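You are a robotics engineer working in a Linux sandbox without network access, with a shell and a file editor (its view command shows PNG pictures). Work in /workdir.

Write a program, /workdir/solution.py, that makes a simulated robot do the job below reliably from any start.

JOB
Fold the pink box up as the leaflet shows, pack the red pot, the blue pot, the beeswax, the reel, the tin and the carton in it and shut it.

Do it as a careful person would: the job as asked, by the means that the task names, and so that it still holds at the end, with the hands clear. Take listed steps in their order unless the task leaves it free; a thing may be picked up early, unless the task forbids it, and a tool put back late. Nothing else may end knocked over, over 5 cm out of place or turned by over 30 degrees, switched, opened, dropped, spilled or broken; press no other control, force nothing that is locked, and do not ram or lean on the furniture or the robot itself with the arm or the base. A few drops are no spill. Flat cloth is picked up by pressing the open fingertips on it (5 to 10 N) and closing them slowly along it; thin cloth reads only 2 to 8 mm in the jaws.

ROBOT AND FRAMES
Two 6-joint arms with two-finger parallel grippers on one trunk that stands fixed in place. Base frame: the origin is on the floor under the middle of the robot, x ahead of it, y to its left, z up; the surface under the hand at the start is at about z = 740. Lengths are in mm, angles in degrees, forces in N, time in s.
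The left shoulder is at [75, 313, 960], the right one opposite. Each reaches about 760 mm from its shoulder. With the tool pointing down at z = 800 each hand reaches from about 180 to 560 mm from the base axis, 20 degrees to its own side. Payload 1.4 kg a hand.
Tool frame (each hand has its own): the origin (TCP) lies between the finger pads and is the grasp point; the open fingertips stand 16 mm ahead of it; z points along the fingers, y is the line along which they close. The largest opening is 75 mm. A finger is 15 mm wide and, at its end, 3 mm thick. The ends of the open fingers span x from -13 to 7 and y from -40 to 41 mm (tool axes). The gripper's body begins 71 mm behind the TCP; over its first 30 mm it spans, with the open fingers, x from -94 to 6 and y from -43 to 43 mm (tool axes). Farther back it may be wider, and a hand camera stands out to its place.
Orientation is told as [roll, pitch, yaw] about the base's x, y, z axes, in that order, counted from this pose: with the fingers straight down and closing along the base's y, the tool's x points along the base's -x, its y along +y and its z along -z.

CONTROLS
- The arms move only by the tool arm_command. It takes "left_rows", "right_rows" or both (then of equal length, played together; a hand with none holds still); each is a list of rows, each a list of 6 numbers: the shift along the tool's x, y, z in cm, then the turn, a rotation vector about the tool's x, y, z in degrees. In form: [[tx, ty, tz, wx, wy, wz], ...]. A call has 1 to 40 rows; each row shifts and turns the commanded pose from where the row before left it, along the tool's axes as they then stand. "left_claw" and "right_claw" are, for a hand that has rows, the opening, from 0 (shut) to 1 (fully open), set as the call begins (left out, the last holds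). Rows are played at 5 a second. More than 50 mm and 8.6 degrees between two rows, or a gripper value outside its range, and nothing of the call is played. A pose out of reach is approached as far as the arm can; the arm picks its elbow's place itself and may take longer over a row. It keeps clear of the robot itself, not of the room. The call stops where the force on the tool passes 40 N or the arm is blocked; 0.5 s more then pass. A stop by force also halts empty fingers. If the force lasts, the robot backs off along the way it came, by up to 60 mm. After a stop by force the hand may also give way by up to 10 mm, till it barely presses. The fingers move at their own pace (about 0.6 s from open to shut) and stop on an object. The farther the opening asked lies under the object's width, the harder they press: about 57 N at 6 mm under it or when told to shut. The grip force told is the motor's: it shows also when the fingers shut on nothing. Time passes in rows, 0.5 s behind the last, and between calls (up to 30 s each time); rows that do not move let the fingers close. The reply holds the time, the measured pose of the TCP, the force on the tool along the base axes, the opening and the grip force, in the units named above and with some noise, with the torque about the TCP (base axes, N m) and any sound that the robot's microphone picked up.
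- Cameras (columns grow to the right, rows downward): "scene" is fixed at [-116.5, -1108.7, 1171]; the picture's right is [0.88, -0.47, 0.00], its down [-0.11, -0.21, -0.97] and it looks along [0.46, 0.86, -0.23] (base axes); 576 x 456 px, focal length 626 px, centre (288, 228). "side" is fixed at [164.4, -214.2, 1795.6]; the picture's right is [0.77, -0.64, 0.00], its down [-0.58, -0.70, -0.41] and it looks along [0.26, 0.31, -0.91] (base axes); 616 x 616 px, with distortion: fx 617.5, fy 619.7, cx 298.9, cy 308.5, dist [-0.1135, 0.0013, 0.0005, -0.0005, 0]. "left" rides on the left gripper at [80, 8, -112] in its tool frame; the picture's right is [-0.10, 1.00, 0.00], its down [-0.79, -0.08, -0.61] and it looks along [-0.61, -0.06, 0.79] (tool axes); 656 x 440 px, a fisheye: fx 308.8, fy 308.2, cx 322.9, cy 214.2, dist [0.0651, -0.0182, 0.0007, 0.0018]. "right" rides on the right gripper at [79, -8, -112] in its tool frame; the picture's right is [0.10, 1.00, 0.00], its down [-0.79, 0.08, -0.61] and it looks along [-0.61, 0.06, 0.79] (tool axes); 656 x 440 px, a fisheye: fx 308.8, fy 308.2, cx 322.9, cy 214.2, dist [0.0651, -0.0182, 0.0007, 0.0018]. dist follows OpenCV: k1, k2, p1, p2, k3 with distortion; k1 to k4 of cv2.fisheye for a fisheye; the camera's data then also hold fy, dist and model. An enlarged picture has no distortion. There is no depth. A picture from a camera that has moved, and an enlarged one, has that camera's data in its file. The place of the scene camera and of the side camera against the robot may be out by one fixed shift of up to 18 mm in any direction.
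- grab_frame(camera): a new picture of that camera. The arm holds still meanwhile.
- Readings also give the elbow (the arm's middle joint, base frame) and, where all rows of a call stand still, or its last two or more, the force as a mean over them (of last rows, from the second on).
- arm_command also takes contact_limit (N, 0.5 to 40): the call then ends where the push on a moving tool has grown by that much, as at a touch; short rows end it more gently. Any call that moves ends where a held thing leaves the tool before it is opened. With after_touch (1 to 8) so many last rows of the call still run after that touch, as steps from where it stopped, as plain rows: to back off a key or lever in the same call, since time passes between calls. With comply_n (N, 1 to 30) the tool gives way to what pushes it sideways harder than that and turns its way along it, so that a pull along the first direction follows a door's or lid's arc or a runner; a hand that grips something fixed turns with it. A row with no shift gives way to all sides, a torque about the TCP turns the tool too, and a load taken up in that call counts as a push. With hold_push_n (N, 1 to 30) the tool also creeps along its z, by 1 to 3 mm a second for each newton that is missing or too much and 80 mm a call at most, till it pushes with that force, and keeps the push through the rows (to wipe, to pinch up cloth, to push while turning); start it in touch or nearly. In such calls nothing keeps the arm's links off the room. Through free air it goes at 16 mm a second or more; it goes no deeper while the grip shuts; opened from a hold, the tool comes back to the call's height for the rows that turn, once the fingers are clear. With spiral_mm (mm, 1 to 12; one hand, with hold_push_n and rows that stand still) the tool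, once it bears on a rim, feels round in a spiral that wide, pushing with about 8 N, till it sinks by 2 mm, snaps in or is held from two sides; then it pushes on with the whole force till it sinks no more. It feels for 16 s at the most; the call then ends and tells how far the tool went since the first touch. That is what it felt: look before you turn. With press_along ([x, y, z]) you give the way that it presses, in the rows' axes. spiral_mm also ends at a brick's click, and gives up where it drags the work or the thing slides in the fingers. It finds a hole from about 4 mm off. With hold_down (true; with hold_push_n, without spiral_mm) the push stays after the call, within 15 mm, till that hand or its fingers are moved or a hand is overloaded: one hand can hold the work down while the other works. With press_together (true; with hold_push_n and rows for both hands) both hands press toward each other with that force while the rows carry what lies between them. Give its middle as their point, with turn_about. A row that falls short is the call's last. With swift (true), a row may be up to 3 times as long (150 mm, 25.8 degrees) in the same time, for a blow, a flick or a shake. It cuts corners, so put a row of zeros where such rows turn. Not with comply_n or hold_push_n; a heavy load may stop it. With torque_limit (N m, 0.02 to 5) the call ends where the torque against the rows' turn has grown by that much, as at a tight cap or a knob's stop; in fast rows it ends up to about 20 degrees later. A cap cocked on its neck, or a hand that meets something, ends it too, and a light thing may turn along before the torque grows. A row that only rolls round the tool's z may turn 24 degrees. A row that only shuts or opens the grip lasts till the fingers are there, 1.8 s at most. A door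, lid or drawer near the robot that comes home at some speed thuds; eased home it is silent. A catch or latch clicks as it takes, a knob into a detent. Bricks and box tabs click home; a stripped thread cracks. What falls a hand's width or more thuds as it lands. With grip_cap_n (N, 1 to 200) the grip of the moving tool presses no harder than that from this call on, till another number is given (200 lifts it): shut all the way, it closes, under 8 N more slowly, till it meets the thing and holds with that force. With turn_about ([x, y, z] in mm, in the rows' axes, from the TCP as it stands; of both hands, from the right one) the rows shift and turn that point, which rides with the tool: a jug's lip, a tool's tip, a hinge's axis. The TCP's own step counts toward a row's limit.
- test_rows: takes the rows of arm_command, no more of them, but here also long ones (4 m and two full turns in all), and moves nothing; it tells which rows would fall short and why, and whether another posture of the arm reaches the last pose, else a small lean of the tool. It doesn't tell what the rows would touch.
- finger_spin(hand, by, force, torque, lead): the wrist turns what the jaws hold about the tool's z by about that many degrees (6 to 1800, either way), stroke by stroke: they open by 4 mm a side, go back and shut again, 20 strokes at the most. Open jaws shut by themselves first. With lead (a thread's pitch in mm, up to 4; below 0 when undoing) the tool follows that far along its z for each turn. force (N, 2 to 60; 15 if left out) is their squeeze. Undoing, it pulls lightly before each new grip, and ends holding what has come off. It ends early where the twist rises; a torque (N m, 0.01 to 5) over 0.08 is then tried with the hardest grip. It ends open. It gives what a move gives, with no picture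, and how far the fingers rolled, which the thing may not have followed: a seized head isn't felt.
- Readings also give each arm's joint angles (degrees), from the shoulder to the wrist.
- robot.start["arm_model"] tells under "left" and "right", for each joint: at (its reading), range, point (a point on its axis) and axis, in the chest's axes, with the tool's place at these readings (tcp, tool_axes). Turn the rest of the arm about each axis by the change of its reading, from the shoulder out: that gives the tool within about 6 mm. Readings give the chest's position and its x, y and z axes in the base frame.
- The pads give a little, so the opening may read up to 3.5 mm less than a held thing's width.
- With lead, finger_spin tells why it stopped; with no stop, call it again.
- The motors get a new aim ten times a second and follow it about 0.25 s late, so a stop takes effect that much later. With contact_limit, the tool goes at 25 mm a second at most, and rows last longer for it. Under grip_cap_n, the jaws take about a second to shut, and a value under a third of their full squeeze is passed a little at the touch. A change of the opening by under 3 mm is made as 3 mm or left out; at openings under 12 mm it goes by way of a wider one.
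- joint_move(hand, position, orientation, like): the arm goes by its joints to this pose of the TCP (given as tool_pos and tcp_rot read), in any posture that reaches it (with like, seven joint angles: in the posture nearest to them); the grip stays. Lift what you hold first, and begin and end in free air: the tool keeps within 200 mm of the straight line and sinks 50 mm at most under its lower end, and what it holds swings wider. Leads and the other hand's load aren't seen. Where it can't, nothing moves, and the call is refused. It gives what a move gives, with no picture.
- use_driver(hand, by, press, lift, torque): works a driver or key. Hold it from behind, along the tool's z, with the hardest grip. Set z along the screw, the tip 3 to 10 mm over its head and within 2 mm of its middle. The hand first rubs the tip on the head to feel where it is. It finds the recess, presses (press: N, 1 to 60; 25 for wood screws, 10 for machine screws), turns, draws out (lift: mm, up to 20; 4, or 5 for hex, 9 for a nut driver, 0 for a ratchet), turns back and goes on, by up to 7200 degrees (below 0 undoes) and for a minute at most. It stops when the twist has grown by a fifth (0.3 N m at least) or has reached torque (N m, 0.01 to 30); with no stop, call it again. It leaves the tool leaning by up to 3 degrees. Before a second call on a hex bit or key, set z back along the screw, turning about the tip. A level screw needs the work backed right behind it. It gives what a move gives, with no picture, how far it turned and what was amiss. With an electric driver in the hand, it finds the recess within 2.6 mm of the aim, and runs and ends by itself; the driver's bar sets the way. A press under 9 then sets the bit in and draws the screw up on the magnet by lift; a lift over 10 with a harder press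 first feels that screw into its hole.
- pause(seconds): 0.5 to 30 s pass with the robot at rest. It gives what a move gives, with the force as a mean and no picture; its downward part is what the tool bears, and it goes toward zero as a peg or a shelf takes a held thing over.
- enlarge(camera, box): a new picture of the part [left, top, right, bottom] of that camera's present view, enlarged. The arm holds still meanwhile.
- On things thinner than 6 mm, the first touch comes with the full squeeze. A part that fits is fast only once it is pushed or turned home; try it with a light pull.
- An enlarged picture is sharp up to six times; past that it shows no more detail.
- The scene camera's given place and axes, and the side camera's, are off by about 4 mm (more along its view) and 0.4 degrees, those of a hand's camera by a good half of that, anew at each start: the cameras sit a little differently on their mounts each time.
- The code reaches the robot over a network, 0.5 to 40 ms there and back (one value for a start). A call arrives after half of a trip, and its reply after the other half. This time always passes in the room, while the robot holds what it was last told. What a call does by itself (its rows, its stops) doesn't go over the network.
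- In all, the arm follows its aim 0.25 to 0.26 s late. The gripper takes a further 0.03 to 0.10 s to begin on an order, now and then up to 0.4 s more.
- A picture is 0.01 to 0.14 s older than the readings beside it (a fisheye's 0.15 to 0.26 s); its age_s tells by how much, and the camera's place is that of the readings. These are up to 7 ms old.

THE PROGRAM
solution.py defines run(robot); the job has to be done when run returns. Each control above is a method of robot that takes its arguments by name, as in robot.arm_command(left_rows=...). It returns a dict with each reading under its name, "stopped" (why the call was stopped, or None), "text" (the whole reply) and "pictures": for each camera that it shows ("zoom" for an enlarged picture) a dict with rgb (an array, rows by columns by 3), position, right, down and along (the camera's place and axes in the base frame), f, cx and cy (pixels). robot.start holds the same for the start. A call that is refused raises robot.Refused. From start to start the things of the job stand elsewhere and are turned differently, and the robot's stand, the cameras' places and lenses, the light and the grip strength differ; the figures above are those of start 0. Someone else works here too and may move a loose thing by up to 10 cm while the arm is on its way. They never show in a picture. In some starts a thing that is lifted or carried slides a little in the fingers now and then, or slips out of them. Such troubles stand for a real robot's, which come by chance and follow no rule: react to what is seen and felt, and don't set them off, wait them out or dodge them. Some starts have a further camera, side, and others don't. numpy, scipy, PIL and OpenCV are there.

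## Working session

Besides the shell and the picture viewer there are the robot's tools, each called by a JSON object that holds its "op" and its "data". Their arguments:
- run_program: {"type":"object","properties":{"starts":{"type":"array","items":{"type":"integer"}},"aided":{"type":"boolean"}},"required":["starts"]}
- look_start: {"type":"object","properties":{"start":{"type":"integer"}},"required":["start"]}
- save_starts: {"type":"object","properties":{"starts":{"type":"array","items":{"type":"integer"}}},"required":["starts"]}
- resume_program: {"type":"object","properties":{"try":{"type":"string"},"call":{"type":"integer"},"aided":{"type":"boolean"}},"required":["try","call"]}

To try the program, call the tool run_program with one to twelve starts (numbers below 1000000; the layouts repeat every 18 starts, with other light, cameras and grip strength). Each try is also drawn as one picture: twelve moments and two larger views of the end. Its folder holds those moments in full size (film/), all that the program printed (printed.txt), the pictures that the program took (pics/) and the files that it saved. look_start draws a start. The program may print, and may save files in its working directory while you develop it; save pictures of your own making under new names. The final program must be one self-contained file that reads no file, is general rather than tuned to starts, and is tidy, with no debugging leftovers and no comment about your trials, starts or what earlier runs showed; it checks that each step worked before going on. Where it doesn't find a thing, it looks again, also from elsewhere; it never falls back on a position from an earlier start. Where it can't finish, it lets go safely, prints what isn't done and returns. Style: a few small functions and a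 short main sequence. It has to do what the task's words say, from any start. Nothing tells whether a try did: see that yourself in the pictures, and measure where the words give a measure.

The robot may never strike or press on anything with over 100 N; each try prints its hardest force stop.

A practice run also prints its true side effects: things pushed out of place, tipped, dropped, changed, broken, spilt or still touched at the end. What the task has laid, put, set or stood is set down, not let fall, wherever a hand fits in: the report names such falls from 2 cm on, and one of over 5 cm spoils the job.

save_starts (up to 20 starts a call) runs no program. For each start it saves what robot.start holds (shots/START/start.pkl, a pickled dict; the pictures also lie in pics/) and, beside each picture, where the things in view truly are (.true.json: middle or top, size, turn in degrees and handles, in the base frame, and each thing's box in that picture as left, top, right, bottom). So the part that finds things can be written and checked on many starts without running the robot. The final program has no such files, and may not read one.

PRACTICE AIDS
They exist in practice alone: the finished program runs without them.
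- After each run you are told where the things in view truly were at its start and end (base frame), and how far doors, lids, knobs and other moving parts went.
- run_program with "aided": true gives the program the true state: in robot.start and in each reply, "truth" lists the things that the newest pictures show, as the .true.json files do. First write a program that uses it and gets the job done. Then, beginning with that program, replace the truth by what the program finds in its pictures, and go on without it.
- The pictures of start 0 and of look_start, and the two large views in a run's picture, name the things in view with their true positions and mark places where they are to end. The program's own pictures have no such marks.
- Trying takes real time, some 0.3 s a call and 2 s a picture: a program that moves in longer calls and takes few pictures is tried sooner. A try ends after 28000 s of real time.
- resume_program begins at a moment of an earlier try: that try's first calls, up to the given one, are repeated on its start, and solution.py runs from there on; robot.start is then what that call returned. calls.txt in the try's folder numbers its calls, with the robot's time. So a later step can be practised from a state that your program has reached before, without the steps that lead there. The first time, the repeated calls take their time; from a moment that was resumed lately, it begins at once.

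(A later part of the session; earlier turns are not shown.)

```bash
cd /workdir; cat dev/c_box.py dev/c2_find.py dev/c5_fit.py
```

```text
CARD = 3.0


def mirrored(half):
    return half + [(-u, v) for u, v in half[::-1]]


def blank():
    """The blank's panels: parent, a point on the crease, its axis, the outline and the outline's creased sides."""
    panels = {
        'base': (None, (0, 0), (1, 0), mirrored([(76.5, 81.5), (76.5, -81.5)]), {0, 1, 2, 3}),
        'front': ('base', (0, -81.5), (-1, 0), mirrored([(78, -81.5), (78, -129.5)]), {1, 3}),
        'top': ('front', (0, -129.5), (-1, 0), mirrored([(73.4, -129.5), (73.4, -135.5)]), {1, 3}),
        'inner': ('top', (0, -135.5), (-1, 0), mirrored([(73.2, -135.5), (71, -182.7), (57.5, -182.7), (57.5, -185.7), (26, -185.7), (26, -182.7)]), {11}),
        'back': ('base', (0, 81.5), (1, 0), mirrored([(76.5, 129.5), (76.5, 81.5)]), {1, 3}),
        'lid': ('back', (0, 129.5), (1, 0), mirrored([(72.2, 283), (72.2, 129.5)]), {0, 1, 2, 3}),
        'flap': ('lid', (0, 283), (1, 0), mirrored([(55.7, 322.6), (67.5, 283)]), {1}),
    }
    for s, n in ((1, '+'), (-1, '-')):
        for name, parent, point, axis, outline, creased in (
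                ('side', 'base', (76.5, 0), (0, -s), [(76.5, 78.7), (124.3, 78.7), (124.3, -78.5), (76.5, -78.5)], {0, 2, 3}),
                ('fear', 'side' + n, (0, -78.5), (-1, 0), [(79.7, -78.5), (122.7, -78.5), (122.7, -118.7), (112.8, -138), (79.7, -138)], {0}),
                ('bear', 'side' + n, (0, 78.7), (1, 0), [(79.7, 78.7), (122.7, 78.7), (122.7, 113.6), (112.6, 134), (79.7, 134)], {0}),
                ('wing', 'lid', (72.2, 0), (0, -s), [(72.2, 276), (112.2, 261), (112.2, 180.4), (106.4, 168), (98, 155), (89.6, 144), (83, 139), (72.2, 136.7)], {7})):
            panels[name + n] = (parent, (s * point[0], point[1]), axis, [(s * u, v) for u, v in outline], creased)
    return panels


PANELS = blank()
NAMES = list(PANELS)
SLOTS = [[(s * 23.8, -72.9), (s * 60.3, -72.9), (s * 60.3, -77.5), (s * 23.8, -77.5)] for s in (1, -1)]


def panel_poses(angles):
    """Where each panel is; 'roll' is shared by the two creases round the front wall's top."""
    out, angles = {'base': np.eye(4)}, dict(angles, top=angles.get('roll', 0) / 2, inner=angles.get('roll', 0) / 2)
    for n, (parent, point, axis, _, _) in PANELS.items():
        if parent:
            out[n] = out[parent] @ about(np.array([*point, CARD / 2]), np.array([*axis, 0]) * angles.get(n, 0.0))
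    return out


def cut_edges(spacing=4.0):
    """Points on the cut edges of the flat blank, with outward normals and their panel's number."""
    out = []
    shapes = [(i, p[3], p[4], 1) for i, p in enumerate(PANELS.values())] + [(0, s, (), -1) for s in SLOTS]
    for i, outline, creased, sign in shapes:
        P = np.array(outline, float)
        sign *= np.sign(cv2.contourArea(P.astype(np.float32), True))
        for j, (a, b) in enumerate(zip(P, np.roll(P, -1, 0))):
            length = np.linalg.norm(b - a)
            if j not in creased and length > 4:
                t, k = (b - a) / length, max(1, int((length - 2) / spacing))
                out += [[*(a + t * (1 + (m + 0.5) / k * (length - 2))), sign * t[1], -sign * t[0], i] for m in range(k)]
    out = np.array(out)
    zero = np.zeros((len(out), 1))
    return np.hstack([out[:, :2], zero]), np.hstack([out[:, 2:4], zero]), out[:, 4].astype(int)


EDGE_P, EDGE_N, EDGE_PANEL = cut_edges()


def inside(outline, P):
    A = np.array(outline, float)
    B = np.roll(A, -1, 0)
    x, y = P[:, :1], P[:, 1:2]
    cross = ((A[:, 1] > y) != (B[:, 1] > y)) & (x < A[:, 0] + (y - A[:, 1]) * (B[:, 0] - A[:, 0]) / (B[:, 1] - A[:, 1] + 1e-9))
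    return cross.sum(1) % 2 == 1


class View:
    """A picture made ready for finding the border of pink card."""

    def __init__(self, pic):
        self.pic = pic
        f = pic['rgb'].astype(np.float32)
        self.pink = np.dstack([f[..., 0] + f[..., 2] - 2 * f[..., 1], f.mean(2)])
        self.smooth = cv2.GaussianBlur(f, (0, 0), 1.5)
        dark = ((self.smooth.max(2) < 75) & (np.ptp(self.smooth, axis=2) < 22)).astype(np.uint8)
        self.dark = cv2.dilate(cv2.morphologyEx(dark, cv2.MORPH_OPEN, np.ones((9, 9), np.uint8)), np.ones((9, 9), np.uint8))

    def border(self, q, n, reach):
        s = np.arange(-reach - 3, reach + 3.01, 0.5)
        g = (q[:, None] + n[:, None] * s[None, :, None] - 0.5).astype(np.float32)
        m, light = cv2.remap(self.pink, g[..., 0], g[..., 1], cv2.INTER_LINEAR).transpose(2, 0, 1)
        d = np.zeros_like(m)
        d[:, 2:-2] = m[:, :-4] + m[:, 1:-3] - m[:, 3:-1] - m[:, 4:]
        score = d * (np.roll(m / (light + 8), 5, 1) > 0.2) * np.exp(-0.5 * (s / reach) ** 2)
        i, k = np.arange(len(q)), score[:, 6:-6].argmax(1) + 6
        w = np.maximum(np.stack([d[i, k + j] for j in range(-3, 4)], 1) - 0.3 * d[i, k][:, None], 0)
        found = q + n * (s[k] + 0.5 * (w @ np.arange(-3, 4)) / (w.sum(1) + 1e-6))[:, None]
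        ok = (score[i, k] > 0.45 * np.maximum(m[i, k - 5], 15)) & self.free(found)
        return found, ok

    def free(self, q):
        H, W = self.dark.shape
        ok = (q[:, 0] > 4) & (q[:, 0] < W - 4) & (q[:, 1] > 4) & (q[:, 1] < H - 4)
        ok[ok] = self.dark[q[ok, 1].astype(int), q[ok, 0].astype(int)] == 0
        return ok

    def match(self, C, angles, reach):
        """Edge points of the model (C: the camera in the box's frame) paired with pixels."""
        poses = panel_poses(angles)
        T = np.array([poses[n] for n in NAMES])
        eye = np.array([apply(inv(t), C[:3, 3]) for t in T])
        P = EDGE_P + np.outer(eye[EDGE_PANEL, 2] > CARD / 2, [0, 0, CARD])
        X, N = place(T, P, EDGE_PANEL), np.einsum('nij,nj->ni', T[EDGE_PANEL, :3, :3], EDGE_N)
        sight = eye[EDGE_PANEL] - P
        seen = np.abs(sight[:, 2]) > 0.1 * np.linalg.norm(sight, axis=1)
        for i, n in enumerate(NAMES):
            L = apply(inv(T[i]), X)
            t = (CARD / 2 - L[:, 2]) / (eye[i, 2] - L[:, 2])
            seen &= ~((t > 0) & (t < 1) & (EDGE_PANEL != i) & inside(PANELS[n][3], L + t[:, None] * (eye[i] - L)))
        K = inv(C)
        q = project(self.pic, apply(K, X))
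        seen &= self.free(q) & (apply(K, X)[:, 2] > 10)
        k = np.flatnonzero(seen)
        if not len(k):
            return P[k], k, q[k], q[k], k
        t = project(self.pic, apply(K, X[k] + np.cross(N[k], T[EDGE_PANEL[k], :3, 2]))) - q[k]
        n = t[:, ::-1] * [-1, 1] / np.linalg.norm(t, axis=1)[:, None]
        n *= np.sign(((project(self.pic, apply(K, X[k] + N[k])) - q[k]) * n).sum(1))[:, None]
        found, ok = self.border(q[k], n, reach)
        return P[k][ok], EDGE_PANEL[k][ok], found[ok], n[ok], EDGE_PANEL[k]

    def misfit(self, C, T, matched):
        P, panel, found, n, _ = matched
        return ((project(self.pic, apply(inv(C), place(T, P, panel))) - found) * n).sum(1)


def place(T, P, panel):
    return np.einsum('nij,nj->ni', T[panel, :3, :3], P) + T[panel, :3, 3]


def stack(angles):
    poses = panel_poses(angles)
    return np.array([poses[n] for n in NAMES])


def nudge(x):
    return pose(x[:3], rotv(x[3:6]))


def fit_flat(view, C):
    """From a rough pose of the camera against the flat blank: the fine one, its weight and how many edge points bear it out."""
    T = stack({})
    for reach in (40, 30, 20, 12, 8, 5, 3, 3):
        m = view.match(C, {}, reach)
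        s = least_squares(lambda x: np.r_[view.misfit(C @ nudge(x), T, m), x / [6, 6, 6, 4, 4, 4] * reach / 8],
                          np.zeros(6), loss='cauchy', f_scale=max(0.5, reach / 6), max_nfev=12)
        C = C @ nudge(s.x)
    good = int((np.abs(s.fun[:-6]) < 1).sum())
    spread = 9 * np.linalg.inv(s.jac.T @ s.jac) + np.diag([0.5, 0.5, 0.5, 0.15, 0.15, 0.15]) ** 2
    return C, np.linalg.inv(np.linalg.cholesky(spread)), good * (good > 0.6 * len(m[4]))


def overhead(pic, C, centre, half, cell, z=TABLE):
    """A square of the level z as the camera at C shows it, seen from above, and where the picture covers it."""
    s = np.arange(-half, half + cell / 2, cell)
    X = np.dstack([*np.meshgrid(centre[0] + s, centre[1] + s, indexing='ij'), np.full((len(s), len(s)), z)])
    c = apply(inv(C), X)
    q = (project(pic, c) - 0.5).astype(np.float32)
    rgb = cv2.remap(pic['rgb'], q[..., 0], q[..., 1], cv2.INTER_LINEAR).astype(np.float32)
    return X, rgb * (c[..., 2:] > 0)


def pink(rgb):
    r, g, b = np.moveaxis(rgb, -1, 0)
    return (r + b - 2 * g > 0.25 * (rgb.mean(-1) + 8)) & (r > b + 10)


def blank_guesses(pic, C, cell=6):
    """The likeliest poses of the flat blank, one for each way round."""
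    X, rgb = overhead(pic, C, (380, 0), 660, cell)
    evidence = np.where(pink(rgb), 1, -1.0 * (rgb.max(2) > 75)).astype(np.float32)
    n, found = 340 // cell, []
    for yaw in range(0, 360, 6):
        shape = np.zeros((2 * n + 1, 2 * n + 1), np.float32)
        for panel in PANELS.values():
            cv2.fillPoly(shape, [np.round((np.array(panel[3]) @ rotv([0, 0, yaw])[:2, :2].T)[:, ::-1] / cell + n).astype(np.int32)], 1)
        score = cv2.filter2D(evidence, -1, shape, borderType=cv2.BORDER_CONSTANT)
        found.append((score.max(), yaw, X.reshape(-1, 3)[score.argmax()]))
    best = max(found, key=lambda f: f[0])
    other = max((f for f in found if cos(f[1] - best[1]) < 0), key=lambda f: f[0])
    return [flat_pose(*f[2][:2], f[1]) for f in (best, other)]


SPANS = {'side': (-2, 110), 'fear': (-70, 130), 'bear': (-70, 130), 'wing': (-2, 125), 'flap': (-2, 110),
         'front': (-2, 100), 'roll': (-2, 185), 'back': (-2, 95), 'lid': (-10, 100)}


def rings(spacing=14):
    """The panels' outlines in short steps: each step's ends, its outward normal, whether it is a crease, and its panel's number."""
    out = []
    for i, (_, _, _, corners, creased) in enumerate(PANELS.values()):
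        P = np.c_[corners, np.zeros(len(corners))]
        sign = np.sign(cv2.contourArea(np.float32(corners), True))
        for j, (a, b) in enumerate(zip(P, np.roll(P, -1, 0))):
            steps = np.linspace(a, b, 2 + int(np.linalg.norm(b - a) / spacing))
            out += [(p, q, sign * np.cross(unit(b - a), UP), j in creased, i) for p, q in zip(steps, steps[1:])]
    return map(np.array, zip(*out))


RING_A, RING_B, RING_N, RING_CREASE, RING_PANEL = rings()
MIDDLES = np.array([RING_A[RING_PANEL == i].mean(0) for i in range(len(NAMES))])


def render(pic, C, angles):
    """Where the camera at C, in the box's frame, would see pink; the card's cut edges aren't pink."""
    T, image = stack(angles), np.zeros(pic['rgb'].shape[:2], np.uint8)
    middles = place(T, MIDDLES, np.arange(len(T)))
    eyes = np.einsum('nji,nj->ni', T[:, :3, :3], C[:3, 3] - T[:, :3, 3])
    corners = np.stack([place(inv(C) @ T, P, RING_PANEL) for P in (RING_A, RING_A + CARD * UP, RING_B + CARD * UP, RING_B)], 1)
    quads = np.int32(8 * np.clip(project(pic, corners) - 0.5, -3000, 3000))
    facing = ((eyes[RING_PANEL] - RING_A) * RING_N).sum(1) > 0
    for i in np.lexsort((-np.linalg.norm(middles - C[:3, 3], axis=1), middles[:, 2] > 6)):
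        mine = RING_PANEL == i
        cv2.fillPoly(image, [quads[mine, int(eyes[i, 2] > CARD / 2)]], 1, shift=3)
        for value in (1, 0):
            cv2.fillPoly(image, list(quads[mine & facing & (RING_CREASE == value)]), value, shift=3)
    return image


def rough_fit(view, C, angles, groups):
    """The camera's pose against the box and the grouped angles that account best for the pink in the picture, and the share left wrong."""
    evidence = cv2.GaussianBlur(np.where(pink(view.pic['rgb'].astype(np.float32)), 1, view.dark - 1.0).astype(np.float32), (0, 0), 1.2)
    score = lambda state: float(np.vdot(evidence, render(view.pic, *state)))
    slide = lambda state, x: (pose([x[0], x[1], 0], rotv([0, 0, x[2]])) @ state[0], state[1])
    state = C, dict(angles)
    for steps in ((8, 4), (16, 4, 2, 1), (2, 1)):
        for group in groups:
            state = scan(score, state, group, steps[-1] == 4)
        for step in steps:
            for _ in range(12):
                best = max([state] + [slide(state, s * x) for x in np.diag([step, step, step / 2]) for s in (1, -1)], key=score)
                if best is state:
                    break
                state = best
    drawn = evidence[render(view.pic, *state) > 0]
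    return (*state, (np.sum(drawn < -0.5) + 500) / (np.sum(drawn > 0.5) + 500))


def scan(score, state, group, wide):
    """The best angles for one or two creases that hang together."""
    spans = [SPANS[n.strip('+-')] for n in group]
    bent = lambda values: (state[0], {**state[1], **dict(zip(group, values))})
    if wide and len(group) > 1:
        state = max([state, *map(bent, product(*(np.arange(*span, step) for span, step in zip(spans, (5, 12)))))], key=score)
    for name, span in zip(group, spans):
        state = max([state] + [(state[0], {**state[1], name: a}) for a in np.arange(*span, 3.0)], key=score)
    return state


def fine_fit(view, C, angles, names):
    """Refine the camera's pose and the named angles on the card's edges."""
    def state(x):
        return pose(x[:3], rotv([0, 0, x[5]])) @ C @ nudge([0, 0, 0, *x[3:5], x[6]]), {**angles, **{n: angles[n] + a for n, a in zip(names, x[7:])}}
    x, doubt = np.zeros(7 + len(names)), np.array([3, 3, 0.4, 0.08, 0.08, 2, 0.08] + [4] * len(names))
    for reach in (8, 5, 3, 3):
        m = view.match(*state(x), reach)
        misfit = lambda x: np.r_[view.misfit(state(x)[0], stack(state(x)[1]), m), x / doubt * 0.5]
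        x = least_squares(misfit, x, loss='cauchy', f_scale=max(0.7, reach / 5), max_nfev=8).x
    return state(x)
```

```bash
cd /workdir; cat dev/c3_cal.py dev/c4_goods.py; cat km.py; ls runs | tail -5; tail -60 runs/072_start0/log.txt | cut -c1-220
```

```text
# For the left hand (the right one mirrors it): fingertips, yaw, and lean toward +x and +y.
SURVEYS = [((420, 170, 980), 0, (22, 0)), ((340, 200, 990), 0, (0, 0)), ((440, 290, 960), 10, (30, 0)), ((400, 110, 930), -20, (25, 0))]
SIGHTS = [((300, 130, 880), -30, (0, 0)), ((290, 110, 810), -100, (0, -20)), ((420, 130, 800), 0, (20, 0)),
          ((430, 110, 860), -70, (15, -15)), ((350, 170, 810), -50, (25, 15))]
# How far joints, camera mount and the arm's seat may be from what is told.
DOUBT = [0.6, 0.8, 0.8, 2.5, 1.5, 2.5, 2, 2, 2, 0.25, 0.25, 0.25, 10, 3, 3, 0.5, 0.8, 0.1]


def stand(bot, stance, shift=0.0, **options):
    (x, y, z), yaw, (ahead, aside) = stance
    ends = {}
    for h, arm in bot.arms.items():
        R = rotv([arm.side * aside, -ahead, 0]) @ rpy(0, 0, arm.side * yaw)
        ends[h] = pose([x, arm.side * y + shift, z] - TIP * R[:, 2], R)
    bot.swing(**ends, hold=1, **options)
    for h in HANDS:
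        bot.anchor(h)


def sight(bot, pictures=None):
    """What both hand cameras tell of their poses against the flat blank."""
    shots = []
    for h, arm in bot.arms.items():
        view, C = View(pictures[h] if pictures else bot.picture(h)), arm.eye()
        guesses = blank_guesses(view.pic, C) + [bot.box] * (bot.box is not None)
        K, weight, good = max((fit_flat(view, inv(B) @ C) for B in guesses), key=lambda fit: fit[2])
        keep(bot, 'cal', h, view.pic, K=K, weight=weight, good=good)
        if good > 80:
            shots.append((h, arm.q, K, weight))
            B = C @ inv(K)
            bot.box = flat_pose(B[0, 3], B[1, 3], bearing(B[:, 0]))
    return shots


def calibrate(bot, sets):
    """Fit both arms and the blank's pose in each set of shots; gives the worst shot's misfit."""
    def misfit(x):
        for arm, y in zip(bot.arms.values(), x[:36].reshape(2, 18)):
            arm.offset, arm.mount = y[:6], arm.told_mount @ nudge(y[6:12])
            arm.seat = pose(y[12:15]) @ about(arm.points[0], y[15:])
        out = [x[:36] / np.tile(DOUBT, 2)]
        for shots, y in zip(sets, x[36:].reshape(-1, 3)):
            bot.box = flat_pose(*y)
            for h, q, K, weight in shots:
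                D = inv(bot.box @ K) @ bot.arms[h].eye(q)
                out.append(weight @ np.r_[D[:3, 3], vec(D[:3, :3])])
        return np.concatenate(out)

    rough = [bot.arms[h].eye(q) @ inv(K) for h, q, K, _ in (shots[-1] for shots in sets)]
    fit = least_squares(misfit, np.r_[np.zeros(36), np.ravel([[*B[:2, 3], bearing(B[:, 0])] for B in rough])], x_scale='jac', max_nfev=8)
    bot.fit = fit
    return np.linalg.norm(misfit(fit.x)[36:].reshape(-1, 6), axis=1).max()


class Good:
    """A thing to pack: half its length and width, its height, its colour, its place in the box and where it lies."""

    def __init__(self, name, half, height, colour, place):
        self.name, self.half, self.height, self.colour, self.place = name, np.array(half, float), height, colour, place
        self.round, self.spot, self.yaw = half[0] == half[1], None, 0.0

    def beyond(self, d, yaw):
        """How far the offsets d from its middle lie outside its footprint."""
        if self.round:
            return np.linalg.norm(d, axis=-1) - self.half[0]
        return (np.abs(d @ rotv([0, 0, yaw])[:2, :2]) - self.half).max(-1)


def goods():
    return [Good('red pot', (19, 19), 22, (0.84, -0.41, -0.43), (31, 47)),
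            Good('blue pot', (19, 19), 22, (-0.36, -0.11, 0.47), (-30, 47)),
            Good('beeswax', (18.7, 18.7), 18, (0.38, 0.1, -0.48), (-30, 1)),
            Good('reel', (23, 23), 20, (0.03, -0.25, 0.22), (31, -1)),
            Good('tin', (17.5, 17.5), 19, None, (31, -44)),
            Good('carton', (25, 17), 21, (-0.11, 0.32, -0.21), (-30, -43))]


def chroma(rgb):
    mean = rgb.mean(-1, keepdims=True)
    return (rgb - mean) / (mean + 12)


def tint(rgb, colour):
    c, k = chroma(rgb), np.array(colour, np.float32)
    along = c @ k / (k @ k)
    across = np.linalg.norm(c - along[..., None] * k, axis=-1) / np.linalg.norm(k)
    return np.clip(2.2 * (along - across) - 0.6, 0, 1)


def mean_over(image, weights):
    return cv2.filter2D(image, -1, (weights / np.abs(weights).sum()).astype(np.float32), borderType=cv2.BORDER_CONSTANT)


def rim_score(rgb, d, cell):
    """How well the picture's edges run along the tin's rim and its label's."""
    r = np.linalg.norm(d, axis=2)
    slope = np.gradient(cv2.GaussianBlur(np.log(rgb.mean(2) + 10), (0, 0), 1.2 / cell), cell)
    slope, out = slope[0] + 1j * slope[1], (d[..., 0] + 1j * d[..., 1]) / (r + 1e-9)
    line, rims = slope**2 / (np.abs(slope)**2 + 0.006**2), (np.abs(r - 12.7) < 1.3) | (np.abs(r - 17.5) < 1.3)
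    other = np.max([tint(rgb, g.colour) for g in goods() if g.colour] + [rgb.max(2) < 50], 0).astype(np.float32)
    return 0.7 * (mean_over(line.real, rims * (out**2).real) + mean_over(line.imag, rims * (out**2).imag)) - 4 * mean_over(other, r < 18)


def likeness(good, pic, C, centre, half, cell=1.5, floor=TABLE):
    """Places round centre, how much the picture looks like the thing standing at each, and its turn there."""
    n = int(39 / cell)
    (X, top), (_, foot) = (overhead(pic, C, centre, half + n * cell, cell, floor + z) for z in (good.height, 2))
    d = cell * (np.indices((2 * n + 1, 2 * n + 1)).transpose(1, 2, 0) - n)
    r, yaws = np.linalg.norm(d, axis=2), np.arange(0, 180, 180 if good.round else 6)
    if good.name == 'tin':
        scores = [rim_score(top, d, cell)]
    elif good.name == 'reel':
        scores = [mean_over(tint(top, good.colour), r < 12) - 1.6 * mean_over(tint(top, good.colour), np.abs(r - 18) < 4)]
    else:
        face = tint(top, good.colour)
        solid, label = np.minimum(face, tint(foot, good.colour)), 0.4 * good.round * mean_over(face, r < 11)
        label += 0.25 * (not good.round)
        scores = [mean_over(face, np.abs(out + 2.7) < 2.3) - mean_over(solid, np.abs(out - 3.5) < 2.5) - label for out in (good.beyond(d, a) for a in yaws)]
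    steep = np.linalg.norm(X - C[:3, 3], axis=2) < 2.2 * (C[2, 3] - floor - good.height)
    return [a[n:-n, n:-n] for a in (X[..., :2], np.max(scores, 0) * steep, yaws[np.argmax(scores, 0)])]


def spot_good(bot, good, views, centre, half, cell):
    """Note where the views show the thing; False if they don't."""
    finds = []
    for pic, C in views:
        X, score, yaw = likeness(good, pic, C, centre, half, cell)
        for g in bot.goods:
            if g is not good and g.spot is not None and good.name == 'tin':
                score[np.linalg.norm(X - g.spot, axis=2) < 22] = 0
        i = np.unravel_index(score.argmax(), score.shape)
        finds.append((score[i], X[i], float(yaw[i])))
    score, spot, yaw = max(finds, key=lambda f: f[0])
    print(f'   {good.name} {score:.2f}', spot, yaw, 'was', good.spot, true_spot(bot, good))
    if score > 0.5:
        good.spot, good.yaw = spot, yaw
    return score > 0.5


def bare_table(bot, pic, C, cell=4):
    """Places on the table and the room round each that the picture shows to be free of all but the things to pack."""
    X, rgb = overhead(pic, C, (450, 0), 460, cell)
    slope = np.hypot(*np.gradient(cv2.GaussianBlur(np.log(rgb.mean(2) + 10), (0, 0), 0.8), cell))
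    bare = (slope < 0.008) & (rgb.mean(2) > 70) & (np.linalg.norm(chroma(rgb), axis=2) < 0.3)
    for g in bot.goods:
        if g.spot is not None:
            bare |= np.linalg.norm(X[..., :2] - g.spot - 0.04 * (g.spot - C[:2, 3]), axis=2) < g.half[0] + 20
    return X[::3, ::3, :2].reshape(-1, 2), cell * cv2.distanceTransform(bare.astype(np.uint8), cv2.DIST_L2, 5)[::3, ::3].ravel()
import sys,glob,pickle,numpy as np
from PIL import Image
fs=[]
for a in sys.argv[2:]:
    run,sel=a.split(':')
    for k in sel.split(','):
        fs+=sorted(glob.glob(f'/workdir/runs/{run}*/k{int(k):03d}_*.pkl' if k.isdigit() else f'/workdir/runs/{run}*/k*_{k}.pkl'))
w=int(sys.argv[1]); ims=[Image.fromarray(pickle.load(open(f,'rb'))['pic']['rgb']) for f in fs]; ims=[i.resize((w,int(i.height*w/i.width))) for i in ims]
c=min(len(ims),1650//w); h=max(i.height for i in ims)
W=Image.new('RGB',(w*c,h*((len(ims)+c-1)//c)))
for k,i in enumerate(ims): W.paste(i,(w*(k%c),h*(k//c)))
W.save('/workdir/pics/m1.png'); print([f.split('/')[-1][:-4] for f in fs])
069_start0
070_start0
071_start0
072_start0
073_start0
   look 8 t=787 wrong=0.014 (391,-30,3) (393,-31,741,2,0) flap=12.5/14
at l (-2,288,5) d(-2,4,2) e(9,6,0) F(-0,-0,-1) o75 | [393, -31, 741, 2] flap=14.5
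  track (0,-2,0) l (-1,279,15) d(-1,-0,1) e(0,0,3) F(1,-4,2) o75 | [393, -31, 741, 2] flap=27.0
  track (0,-3,-0) l (-1,273,22) d(-1,4,-1) e(11,1,2) F(-0,-4,2) o75 | [393, -31, 741, 2] flap=40.9
  track (0,-4,-0) l (-1,261,32) d(-1,4,3) e(13,-1,-1) F(1,-4,0) o75 | [393, -31, 741, 2] flap=62.9
  track (0,-5,-2) l (-1,237,36) d(-1,-7,4) e(-6,1,-3) F(3,-3,-1) o75 | [393, -31, 741, 2] flap=101.1
   look 9 t=797 wrong=0.016 (391,-30,3) (393,-31,741,2,0) flap=49.5/50
CHECKPOINT edges 449 t=808
   red pot 0.90 [565.76 129.46] 0.0 was [559.26 128.96] (array([567.1, 129.2, 751. ]), 172.0, 0)
took red pot left 161 25 l (185,146,5) d(0,-3,-0) e(-2,-2,-2) F(3,-1,-1) o0 | [393, -31, 742, 2] flap=49.7
down False l (185,146,5) d(0,-3,-0) e(-2,-2,-2) F(3,-1,-1) o0 | [393, -31, 742, 2] 
   red pot 0.82 [618.76 125.46] 0.0 was [565.76 129.46] (array([619.1, 123.1, 751. ]), 173.0, 0)
   red pot 0.90 [622.26 124.46] 0.0 was [618.76 125.46] (array([619.1, 123.1, 751. ]), 173.0, 0)
took red pot left 163 25 l (242,140,4) d(1,-1,-0) e(-1,1,4) F(-1,0,-2) o36 | [393, -31, 742, 2] 
down True l (-14,-144,5) d(-2,-0,0) e(3,5,-0) F(1,-0,-3) o36 | [393, -31, 742, 2] 
   blue pot 0.94 [505.5 354.5] 0.0 was [505.  352.5] (array([509.6, 353.3, 751. ]), 20.0, 0)
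took blue pot left -173 25 l (138,378,4) d(1,0,-1) e(4,-1,-1) F(2,0,-1) o37 | [393, -31, 742, 2] 
down True l (126,-42,5) d(-0,-1,0) e(-0,-1,2) F(0,-1,-4) o37 | [393, -31, 742, 2] 
   reel 0.93 [605.  60.] 0.0 was [607.5  62.5] (array([605. ,  59.1, 750. ]), 126.0, 0)
took reel left 157 32 l (221,76,5) d(0,-1,0) e(0,1,1) F(2,-1,-1) o45 | [393, -31, 742, 2] 
down True l (58,-148,6) d(-3,-0,1) e(1,4,-4) F(-1,1,-1) o45 | [393, -31, 742, 2] 
   carton 0.69 [604. -75.] 66.0 was [605.  -72.5] (array([603.7, -75.9, 750. ]), 64.0, 0)
took carton right 246 32 r (211,-55,6) d(-1,-1,0) e(-2,2,-3) F(4,1,-1) o33 | [393, -31, 742, 2] 
down True r (120,-122,5) d(-1,-0,-1) e(-1,1,1) F(-0,0,-3) o33 | [393, -31, 742, 2] 
CHECKPOINT gathered 499 t=904
gripped r (-1,-79,25) d(-1,-1,-2) e(-4,1,-0) F(-2,-0,-7) o9 | [393, -32, 742, 2] inner=92.3
upright l (-2,71,142) d(-2,-1,-1) e(-1,2,-1) F(2,-1,1) o0 r (-1,-80,25) d(-1,-1,-2) e(-5,1,-4) F(-1,-1,-10) o9 | [393, -33, 742, 2] lid=25.6
   look 16 t=941 wrong=0.007 (391,-31,2) (393,-33,741,2,0) back=29.4/29 lid=10.0/26
CHECKPOINT open 512 t=941
   red pot 0.90 [ 380.45 -171.86] 0.0 was [ 376.95 -167.86] (array([ 380.5, -169.4,  751. ]), 135.0, 0)
took red pot right -157 25 r (-14,-138,3) d(-1,1,-2) e(0,3,2) F(2,1,-1) o37 | [393, -33, 741, 2] 
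down True r (31,48,7) d(-0,-1,-0) e(-3,3,-2) F(-0,0,-2) o37 | [393, -33, 741, 2] back=28.5
   red pot 0.92 [422.76  20.11] 0.0 was [416.26  12.11] (array([419.9,  17.5, 754. ]), -156.0, 0)
   blue pot 0.87 [517.75 -63.81] 0.0 was [518.75 -64.31] (array([515.7, -63.7, 751. ]), 5.0, 0)
took blue pot right -153 25 r (129,-36,4) d(1,1,-0) e(2,-2,-1) F(3,1,-1) o37 | [396, -33, 741, 2] 
down True r (-31,48,7) d(-1,-2,-1) e(-4,3,-2) F(-0,-0,-3) o37 | [396, -33, 741, 2] 
   blue pot 0.00 [ 223.89 -121.71] 0.0 was [353.89   8.29] (array([ 374.5, -190.4,  754. ]), 91.0, 0)
   blue pot 0.00 [ 223.89 -121.71] 0.0 was [353.89   8.29] (array([ 378.5, -197.4,  754. ]), 92.0, 0)
   blue pot 0.00 [ 223.89 -121.71] 0.0 was [353.89   8.29] (array([ 378.5, -197.4,  754. ]), 92.0, 0)
   blue pot 0.29 [ 385. -200.] 0.0 was [353.89   8.29] (array([ 378.5, -197.4,  754. ]), 92.0, 0)
   blue pot 0.63 [ 380.  -197.5] 0.0 was [353.89   8.29] (array([ 378.5, -197.4,  754. ]), 92.0, 0)
   blue pot 0.83 [ 380.5 -195.5] 0.0 was [ 380.  -197.5] (array([ 378.5, -197.4,  754. ]), 92.0, 0)
took blue pot right -162 25 r (-10,-163,6) d(4,1,1) e(4,-4,-7) F(2,0,-3) o40 | [435, -228, 741, 26] bear-=101.4
down True r (-30,47,8) d(-0,-2,-0) e(-4,1,-2) F(0,-0,-2) o40 | [405, 49, 742, 101] back=29.7
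   blue pot 0.86 [362.45   7.89] 0.0 was [357.45   7.39] (array([359.9,   6.6, 754. ]), 170.0, 0)
took blue pot right -74 25 r (-22,26,47) d(5,-16,43) e(-14,8,-32) F(2,10,-24) o58 | [405, 50, 741, 101] bear-=95.9 side-=91.7
down False r (-22,26,47) d(5,-16,43) e(-14,8,-32) F(2,10,-24) o58 | [405, 50, 741, 101] 
   blue pot 0.82 [359.95  11.39] 0.0 was [362.45   7.89] (array([357.9,  11.6, 754. ]), 169.0, 0)
   blue pot 0.84 [358.95  13.39] 0.0 was [359.95  11.39] (array([357.9,  11.6, 754. ]), 169.0, 0)
   beeswax 0.89 [ 588. -192.] 0.0 was [ 587.5 -192.5] (array([ 587.5, -192.9,  749. ]), 19.0, 0)
took beeswax right -168 25 r (196,-168,5) d(3,0,0) e(-1,-5,-3) F(1,0,-1) o38 | [404, 53, 741, 100] bear-=87.5
down True r (-31,2,49) d(-1,-1,41) e(6,5,-13) F(6,8,-25) o38 | [404, 54, 741, 100] lid=10.6
   beeswax 0.27 [379.12 -55.58] 0.0 was [353.12 -24.58] (array([388.8, -39.5, 756. ]), -9.0, 96)
   beeswax 0.30 [389.62 -39.08] 0.0 was [353.12 -24.58] (array([388.8, -39.5, 756. ]), -9.0, 96)
   beeswax 0.29 [388.12 -40.58] 0.0 was [353.12 -24.58] (array([388.8, -39.5, 756. ]), -9.0, 96)
   beeswax 0.24 [390. -30.] 0.0 was [353.12 -24.58] (array([388.8, -39.5, 756. ]), -9.0, 96)
   beeswax 0.32 [387.5 -37.5] 0.0 was [353.12 -24.58] (array([388.8, -39.5, 756. ]), -9.0, 96)
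   beeswax 0.00 [ 570.  -277.5] 0.0 was [353.12 -24.58] (array([388.8, -39.5, 756. ]), -9.0, 96)
   beeswax 0.27 [390. -40.] 0.0 was [353.12 -24.58] (array([388.8, -39.5, 756. ]), -9.0, 96)
FAILED the beeswax is not to be seen
```

```bash
cd /workdir; sed -n 50,100p runs/072_start0/calls.txt | cut -c1-200 | head -5; grep -n -E "^ *5(2[5-9]|3[0-9]|4[0-2])\b" runs/072_start0/calls.txt | cut -c1-260; ls runs/072_start0 runs/073_start0 | head -80; cat /tmp/x1.py; cat dev/dry.py; cat /tmp/t4.py
```

```text
50 93.2 s grab_frame
51 94.1 s grab_frame
52 98.3 s arm_command
53 98.3 s grab_frame
54 99.2 s grab_frame
525:525 966.1 s arm_command
526:526 966.1 s grab_frame
527:527 967.3 s arm_command
528:528 969.2 s arm_command
529:529 972.0 s arm_command
530:530 973.3 s arm_command
531:531 976.8 s arm_command
532:532 978.6 s arm_command
533:533 979.9 s arm_command
534:534 981.4 s arm_command
535:535 986.2 s arm_command
536:536 989.9 s arm_command
537:537 989.9 s grab_frame
538:538 990.9 s arm_command
539:539 990.9 s grab_frame
540:540 992.0 s arm_command
541:541 992.0 s grab_frame
542:542 994.9 s arm_command
runs/072_start0:
calls.txt
ck_edges.pkl
ck_gathered.pkl
ck_open.pkl
ck_wings.pkl
film
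film.png
k001_look.pkl
k002_look.pkl
k003_look.pkl
k004_look.pkl
k005_look.pkl
k006_look.pkl
k007_look.pkl
k008_look.pkl
k009_look.pkl
k010_item.pkl
k011_item.pkl
k012_item.pkl
k013_item.pkl
k014_item.pkl
k015_item.pkl
k016_look.pkl
k017_item.pkl
k018_item.pkl
k019_item.pkl
k020_item.pkl
k021_item.pkl
k022_item.pkl
k023_survey.pkl
k024_survey.pkl
k025_survey.pkl
k026_survey.pkl
k027_item.pkl
k028_item.pkl
k029_item.pkl
k030_item.pkl
k031_item.pkl
k032_item.pkl
k033_item.pkl
k034_item.pkl
k035_survey.pkl
k036_survey.pkl
k037_survey.pkl
k038_survey.pkl
k039_survey.pkl
k040_survey.pkl
k041_survey.pkl
k042_survey.pkl
log.txt
pics
printed.txt
solution.py

runs/073_start0:
calls.txt
ck_packed.pkl
film
film.png
k001_item.pkl
k002_item.pkl
k003_item.pkl
k004_spy.pkl
k005_spy.pkl
k006_spy.pkl
k007_spy.pkl
k008_spy.pkl
k009_spy.pkl
k010_spy.pkl
k011_spy.pkl
k012_item.pkl
log.txt
pics
printed.txt
solution.py
_move = move
def move(bot, h, way, opening=None, **o):
    ok = _move(bot, h, way, opening, **o)
    if getattr(bot, 'spy', 0):
        report(bot, 'spy', bot.box, [h])
        keep(bot, 'spy', h, snap(bot, bot.box, 'scene', 150, (0, 0, 40))['pictures']['zoom'])
    return ok
def exp(bot):
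    pack(bot, bot.goods[0])
    bot.spy = 1
    shift(bot, bot.goods[1], into_box(bot, bot.goods[1]), CARD)
    bot.spy = 0
    sight_good(bot, bot.goods[1], Clasp(bot.goods[1], bot.front, bearing(-bot.box[:, 1]), LEANS[0]))
STEPS[-2] = ('packed', exp)
"""Kinematics-only run."""
exec(open('/workdir/dev/off.py').read())
def report(*a): pass
def checkpoint(*a): pass
def keep(*a,**k): pass
def look(bot,h,v,names,side=None):
    lean, side = (18, own(bot, h)) if side is None else (8, side)
    reach(bot, h, finger(bot, np.array([0, v, 95]), np.cross(UP, side), turned(UP, side, lean), side), 75, hold=1)
class Dry(Bot):
    def __init__(s,n=7,box=None,**angles):
        class R:
            start=globals()['start'](n)
            def pause(**k): return s.reply
        Bot.__init__(s,R)
        t=things(n); s.box=flat_pose(*(box or (*t['pink box']['centre'][:2],t['pink box']['yaw'])))
        s.angles=dict(dict.fromkeys([*NAMES,'roll'],0.0),**angles); s.goods=goods()
        for g in s.goods: g.spot,g.yaw=np.array(t[g.name]['centre'][:2]),t[g.name]['yaw']
        way=np.sign(s.box[0,0]); s.back,s.front=HANDS[::int(way)]
        s.reset()
    def take(s,r): pass
    def reset(s): s.worst=dict(margin=99,plate=999,hands=999,off=0,rows=0,table=999)
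    def play(s,paths,hold=0,**o):
        paths=s.split(paths)
        for h,p in paths.items():
            a=s.arms[h]
            if h+'_claw' in o: a.opening=max(o[h+'_claw']*75, 45 if o.get('grip_cap_n',200)<15 else 0)
            rows=a.rows(p)[0]
            big=max(max(np.linalg.norm(r[:3])/5,np.linalg.norm(r[3:])/8.6) for r in rows)
            if big>1: print('ROW TOO LONG',big)
        for i in range(len(p)):
            for h,p in paths.items():
                a=s.arms[h]; a.aim,a.push=p[i]; a.q=a.aim.copy()
                q=a.q+a.offset; qc=q+a.give(q)@a.push
                w=s.worst
                w['margin']=min(w['margin'],np.minimum(qc-a.lo,a.hi-qc).min())
                w['plate']=min(w['plate'],plate_gap(body(a,q,a.opening)),plate_gap(body(a,qc,a.opening)))
                w['off']=max(w['off'],gap(a.chain(qc)[0],a.chain(q)[0])[0])
                S=body(a,q,a.opening); w['table']=min(w['table'],(S[:,2]-S[:,3]).min()-TABLE)
            L,R=[body(a,a.q,a.opening) for a in s.arms.values()]
            w['hands']=min(w['hands'],(np.linalg.norm(L[:,None,:3]-R[None,:,:3],axis=2)-L[:,None,3]-R[None,:,3]).min())
            w['rows']+=1
        return True
    def anchor(s,h): pass
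    def test(s,tag,f,*a,**k):
        s.reset()
        try: f(s,*a,**k)
        except Failed as e: print('  FAILED',e)
        print(tag,' '.join(f'{k}={v:.0f}' for k,v in s.worst.items()),end=' | ')
exec(open('/workdir/dev/dry.py').read())
import time
def sight_good(bot,good,clasp):
    park(bot,other(clasp.h))
    T=[T for T in (clasp.at(good.spot,90,35),clasp.at(good.spot,55,35),clasp.at(good.spot,40,110)) if reaches(bot,clasp.h,T,3.5)]
    reach(bot,clasp.h,T[0],75); return True
def carry(bot,good,clasp,goal,toward,floor):
    at, to = lambda *z: clasp.at(good.spot, *z), lambda z,b=0: clasp.at(goal, z, b, toward)
    move(bot,clasp.h,[at(10,45),at(0,0),at(CARRY,0),to(CARRY),to(0),to(CARRY),to(CARRY,35)],clasp.width)
    if not floor: print(f'{good.name[:4]}:{clasp.h[0]}{clasp.lean}{rnd(goal)}',end=' ')
    good.spot=goal; good.yaw+=toward-clasp.toward; return True
def report(bot,tag,*a):
    if tag=='drawn': print('DRAWN',end=' ')
SV=pickle.load(open('/tmp/startviews.pkl','rb'))
for n in map(int,sys.argv[1:]):
    t0=time.time(); b=Dry(n); T=things(n); print(n,end=': ')
    s=np.arange(-460,461,12.); b.spots=np.dstack(np.meshgrid(450+s,s,indexing='ij')).reshape(-1,2)
    foot=T['teal peg bar']['centre'][0]+250 if 'teal peg bar' in T else 686
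    b.room=np.minimum(np.minimum(foot-b.spots[:,0],b.spots[:,0]-410),np.minimum(b.spots[:,1]+420,420-b.spots[:,1]))
    way=np.sign(b.box[0,0]); b.home=flat_pose(385, -40 * way, 90 - 90 * way)
    print(f'foot {foot:.0f} home {b.home[0,3]:.0f}',end=' ')
    b.test('cal',lambda b:[stand(b,s,np.clip(0.6 * apply(b.box, [0, 70, 0])[1] - 15, -130, 130)) for s in SIGHTS]+[stand(b,s) for s in SURVEYS])
    b.test('clear',clear_table); b.test('drag',drag,b.home)
    b.angles.update({k:90 for k in ('side+','side-','fear+','fear-','bear+','bear-','front','wing+','wing-')},roll=180,flap=50)
    b.test('gather',gather); b.angles.update(back=47,lid=8)
    b.test('pack',lambda b:[pack(b,g) for g in b.goods]); print(f'{time.time()-t0:.0f}s')
```

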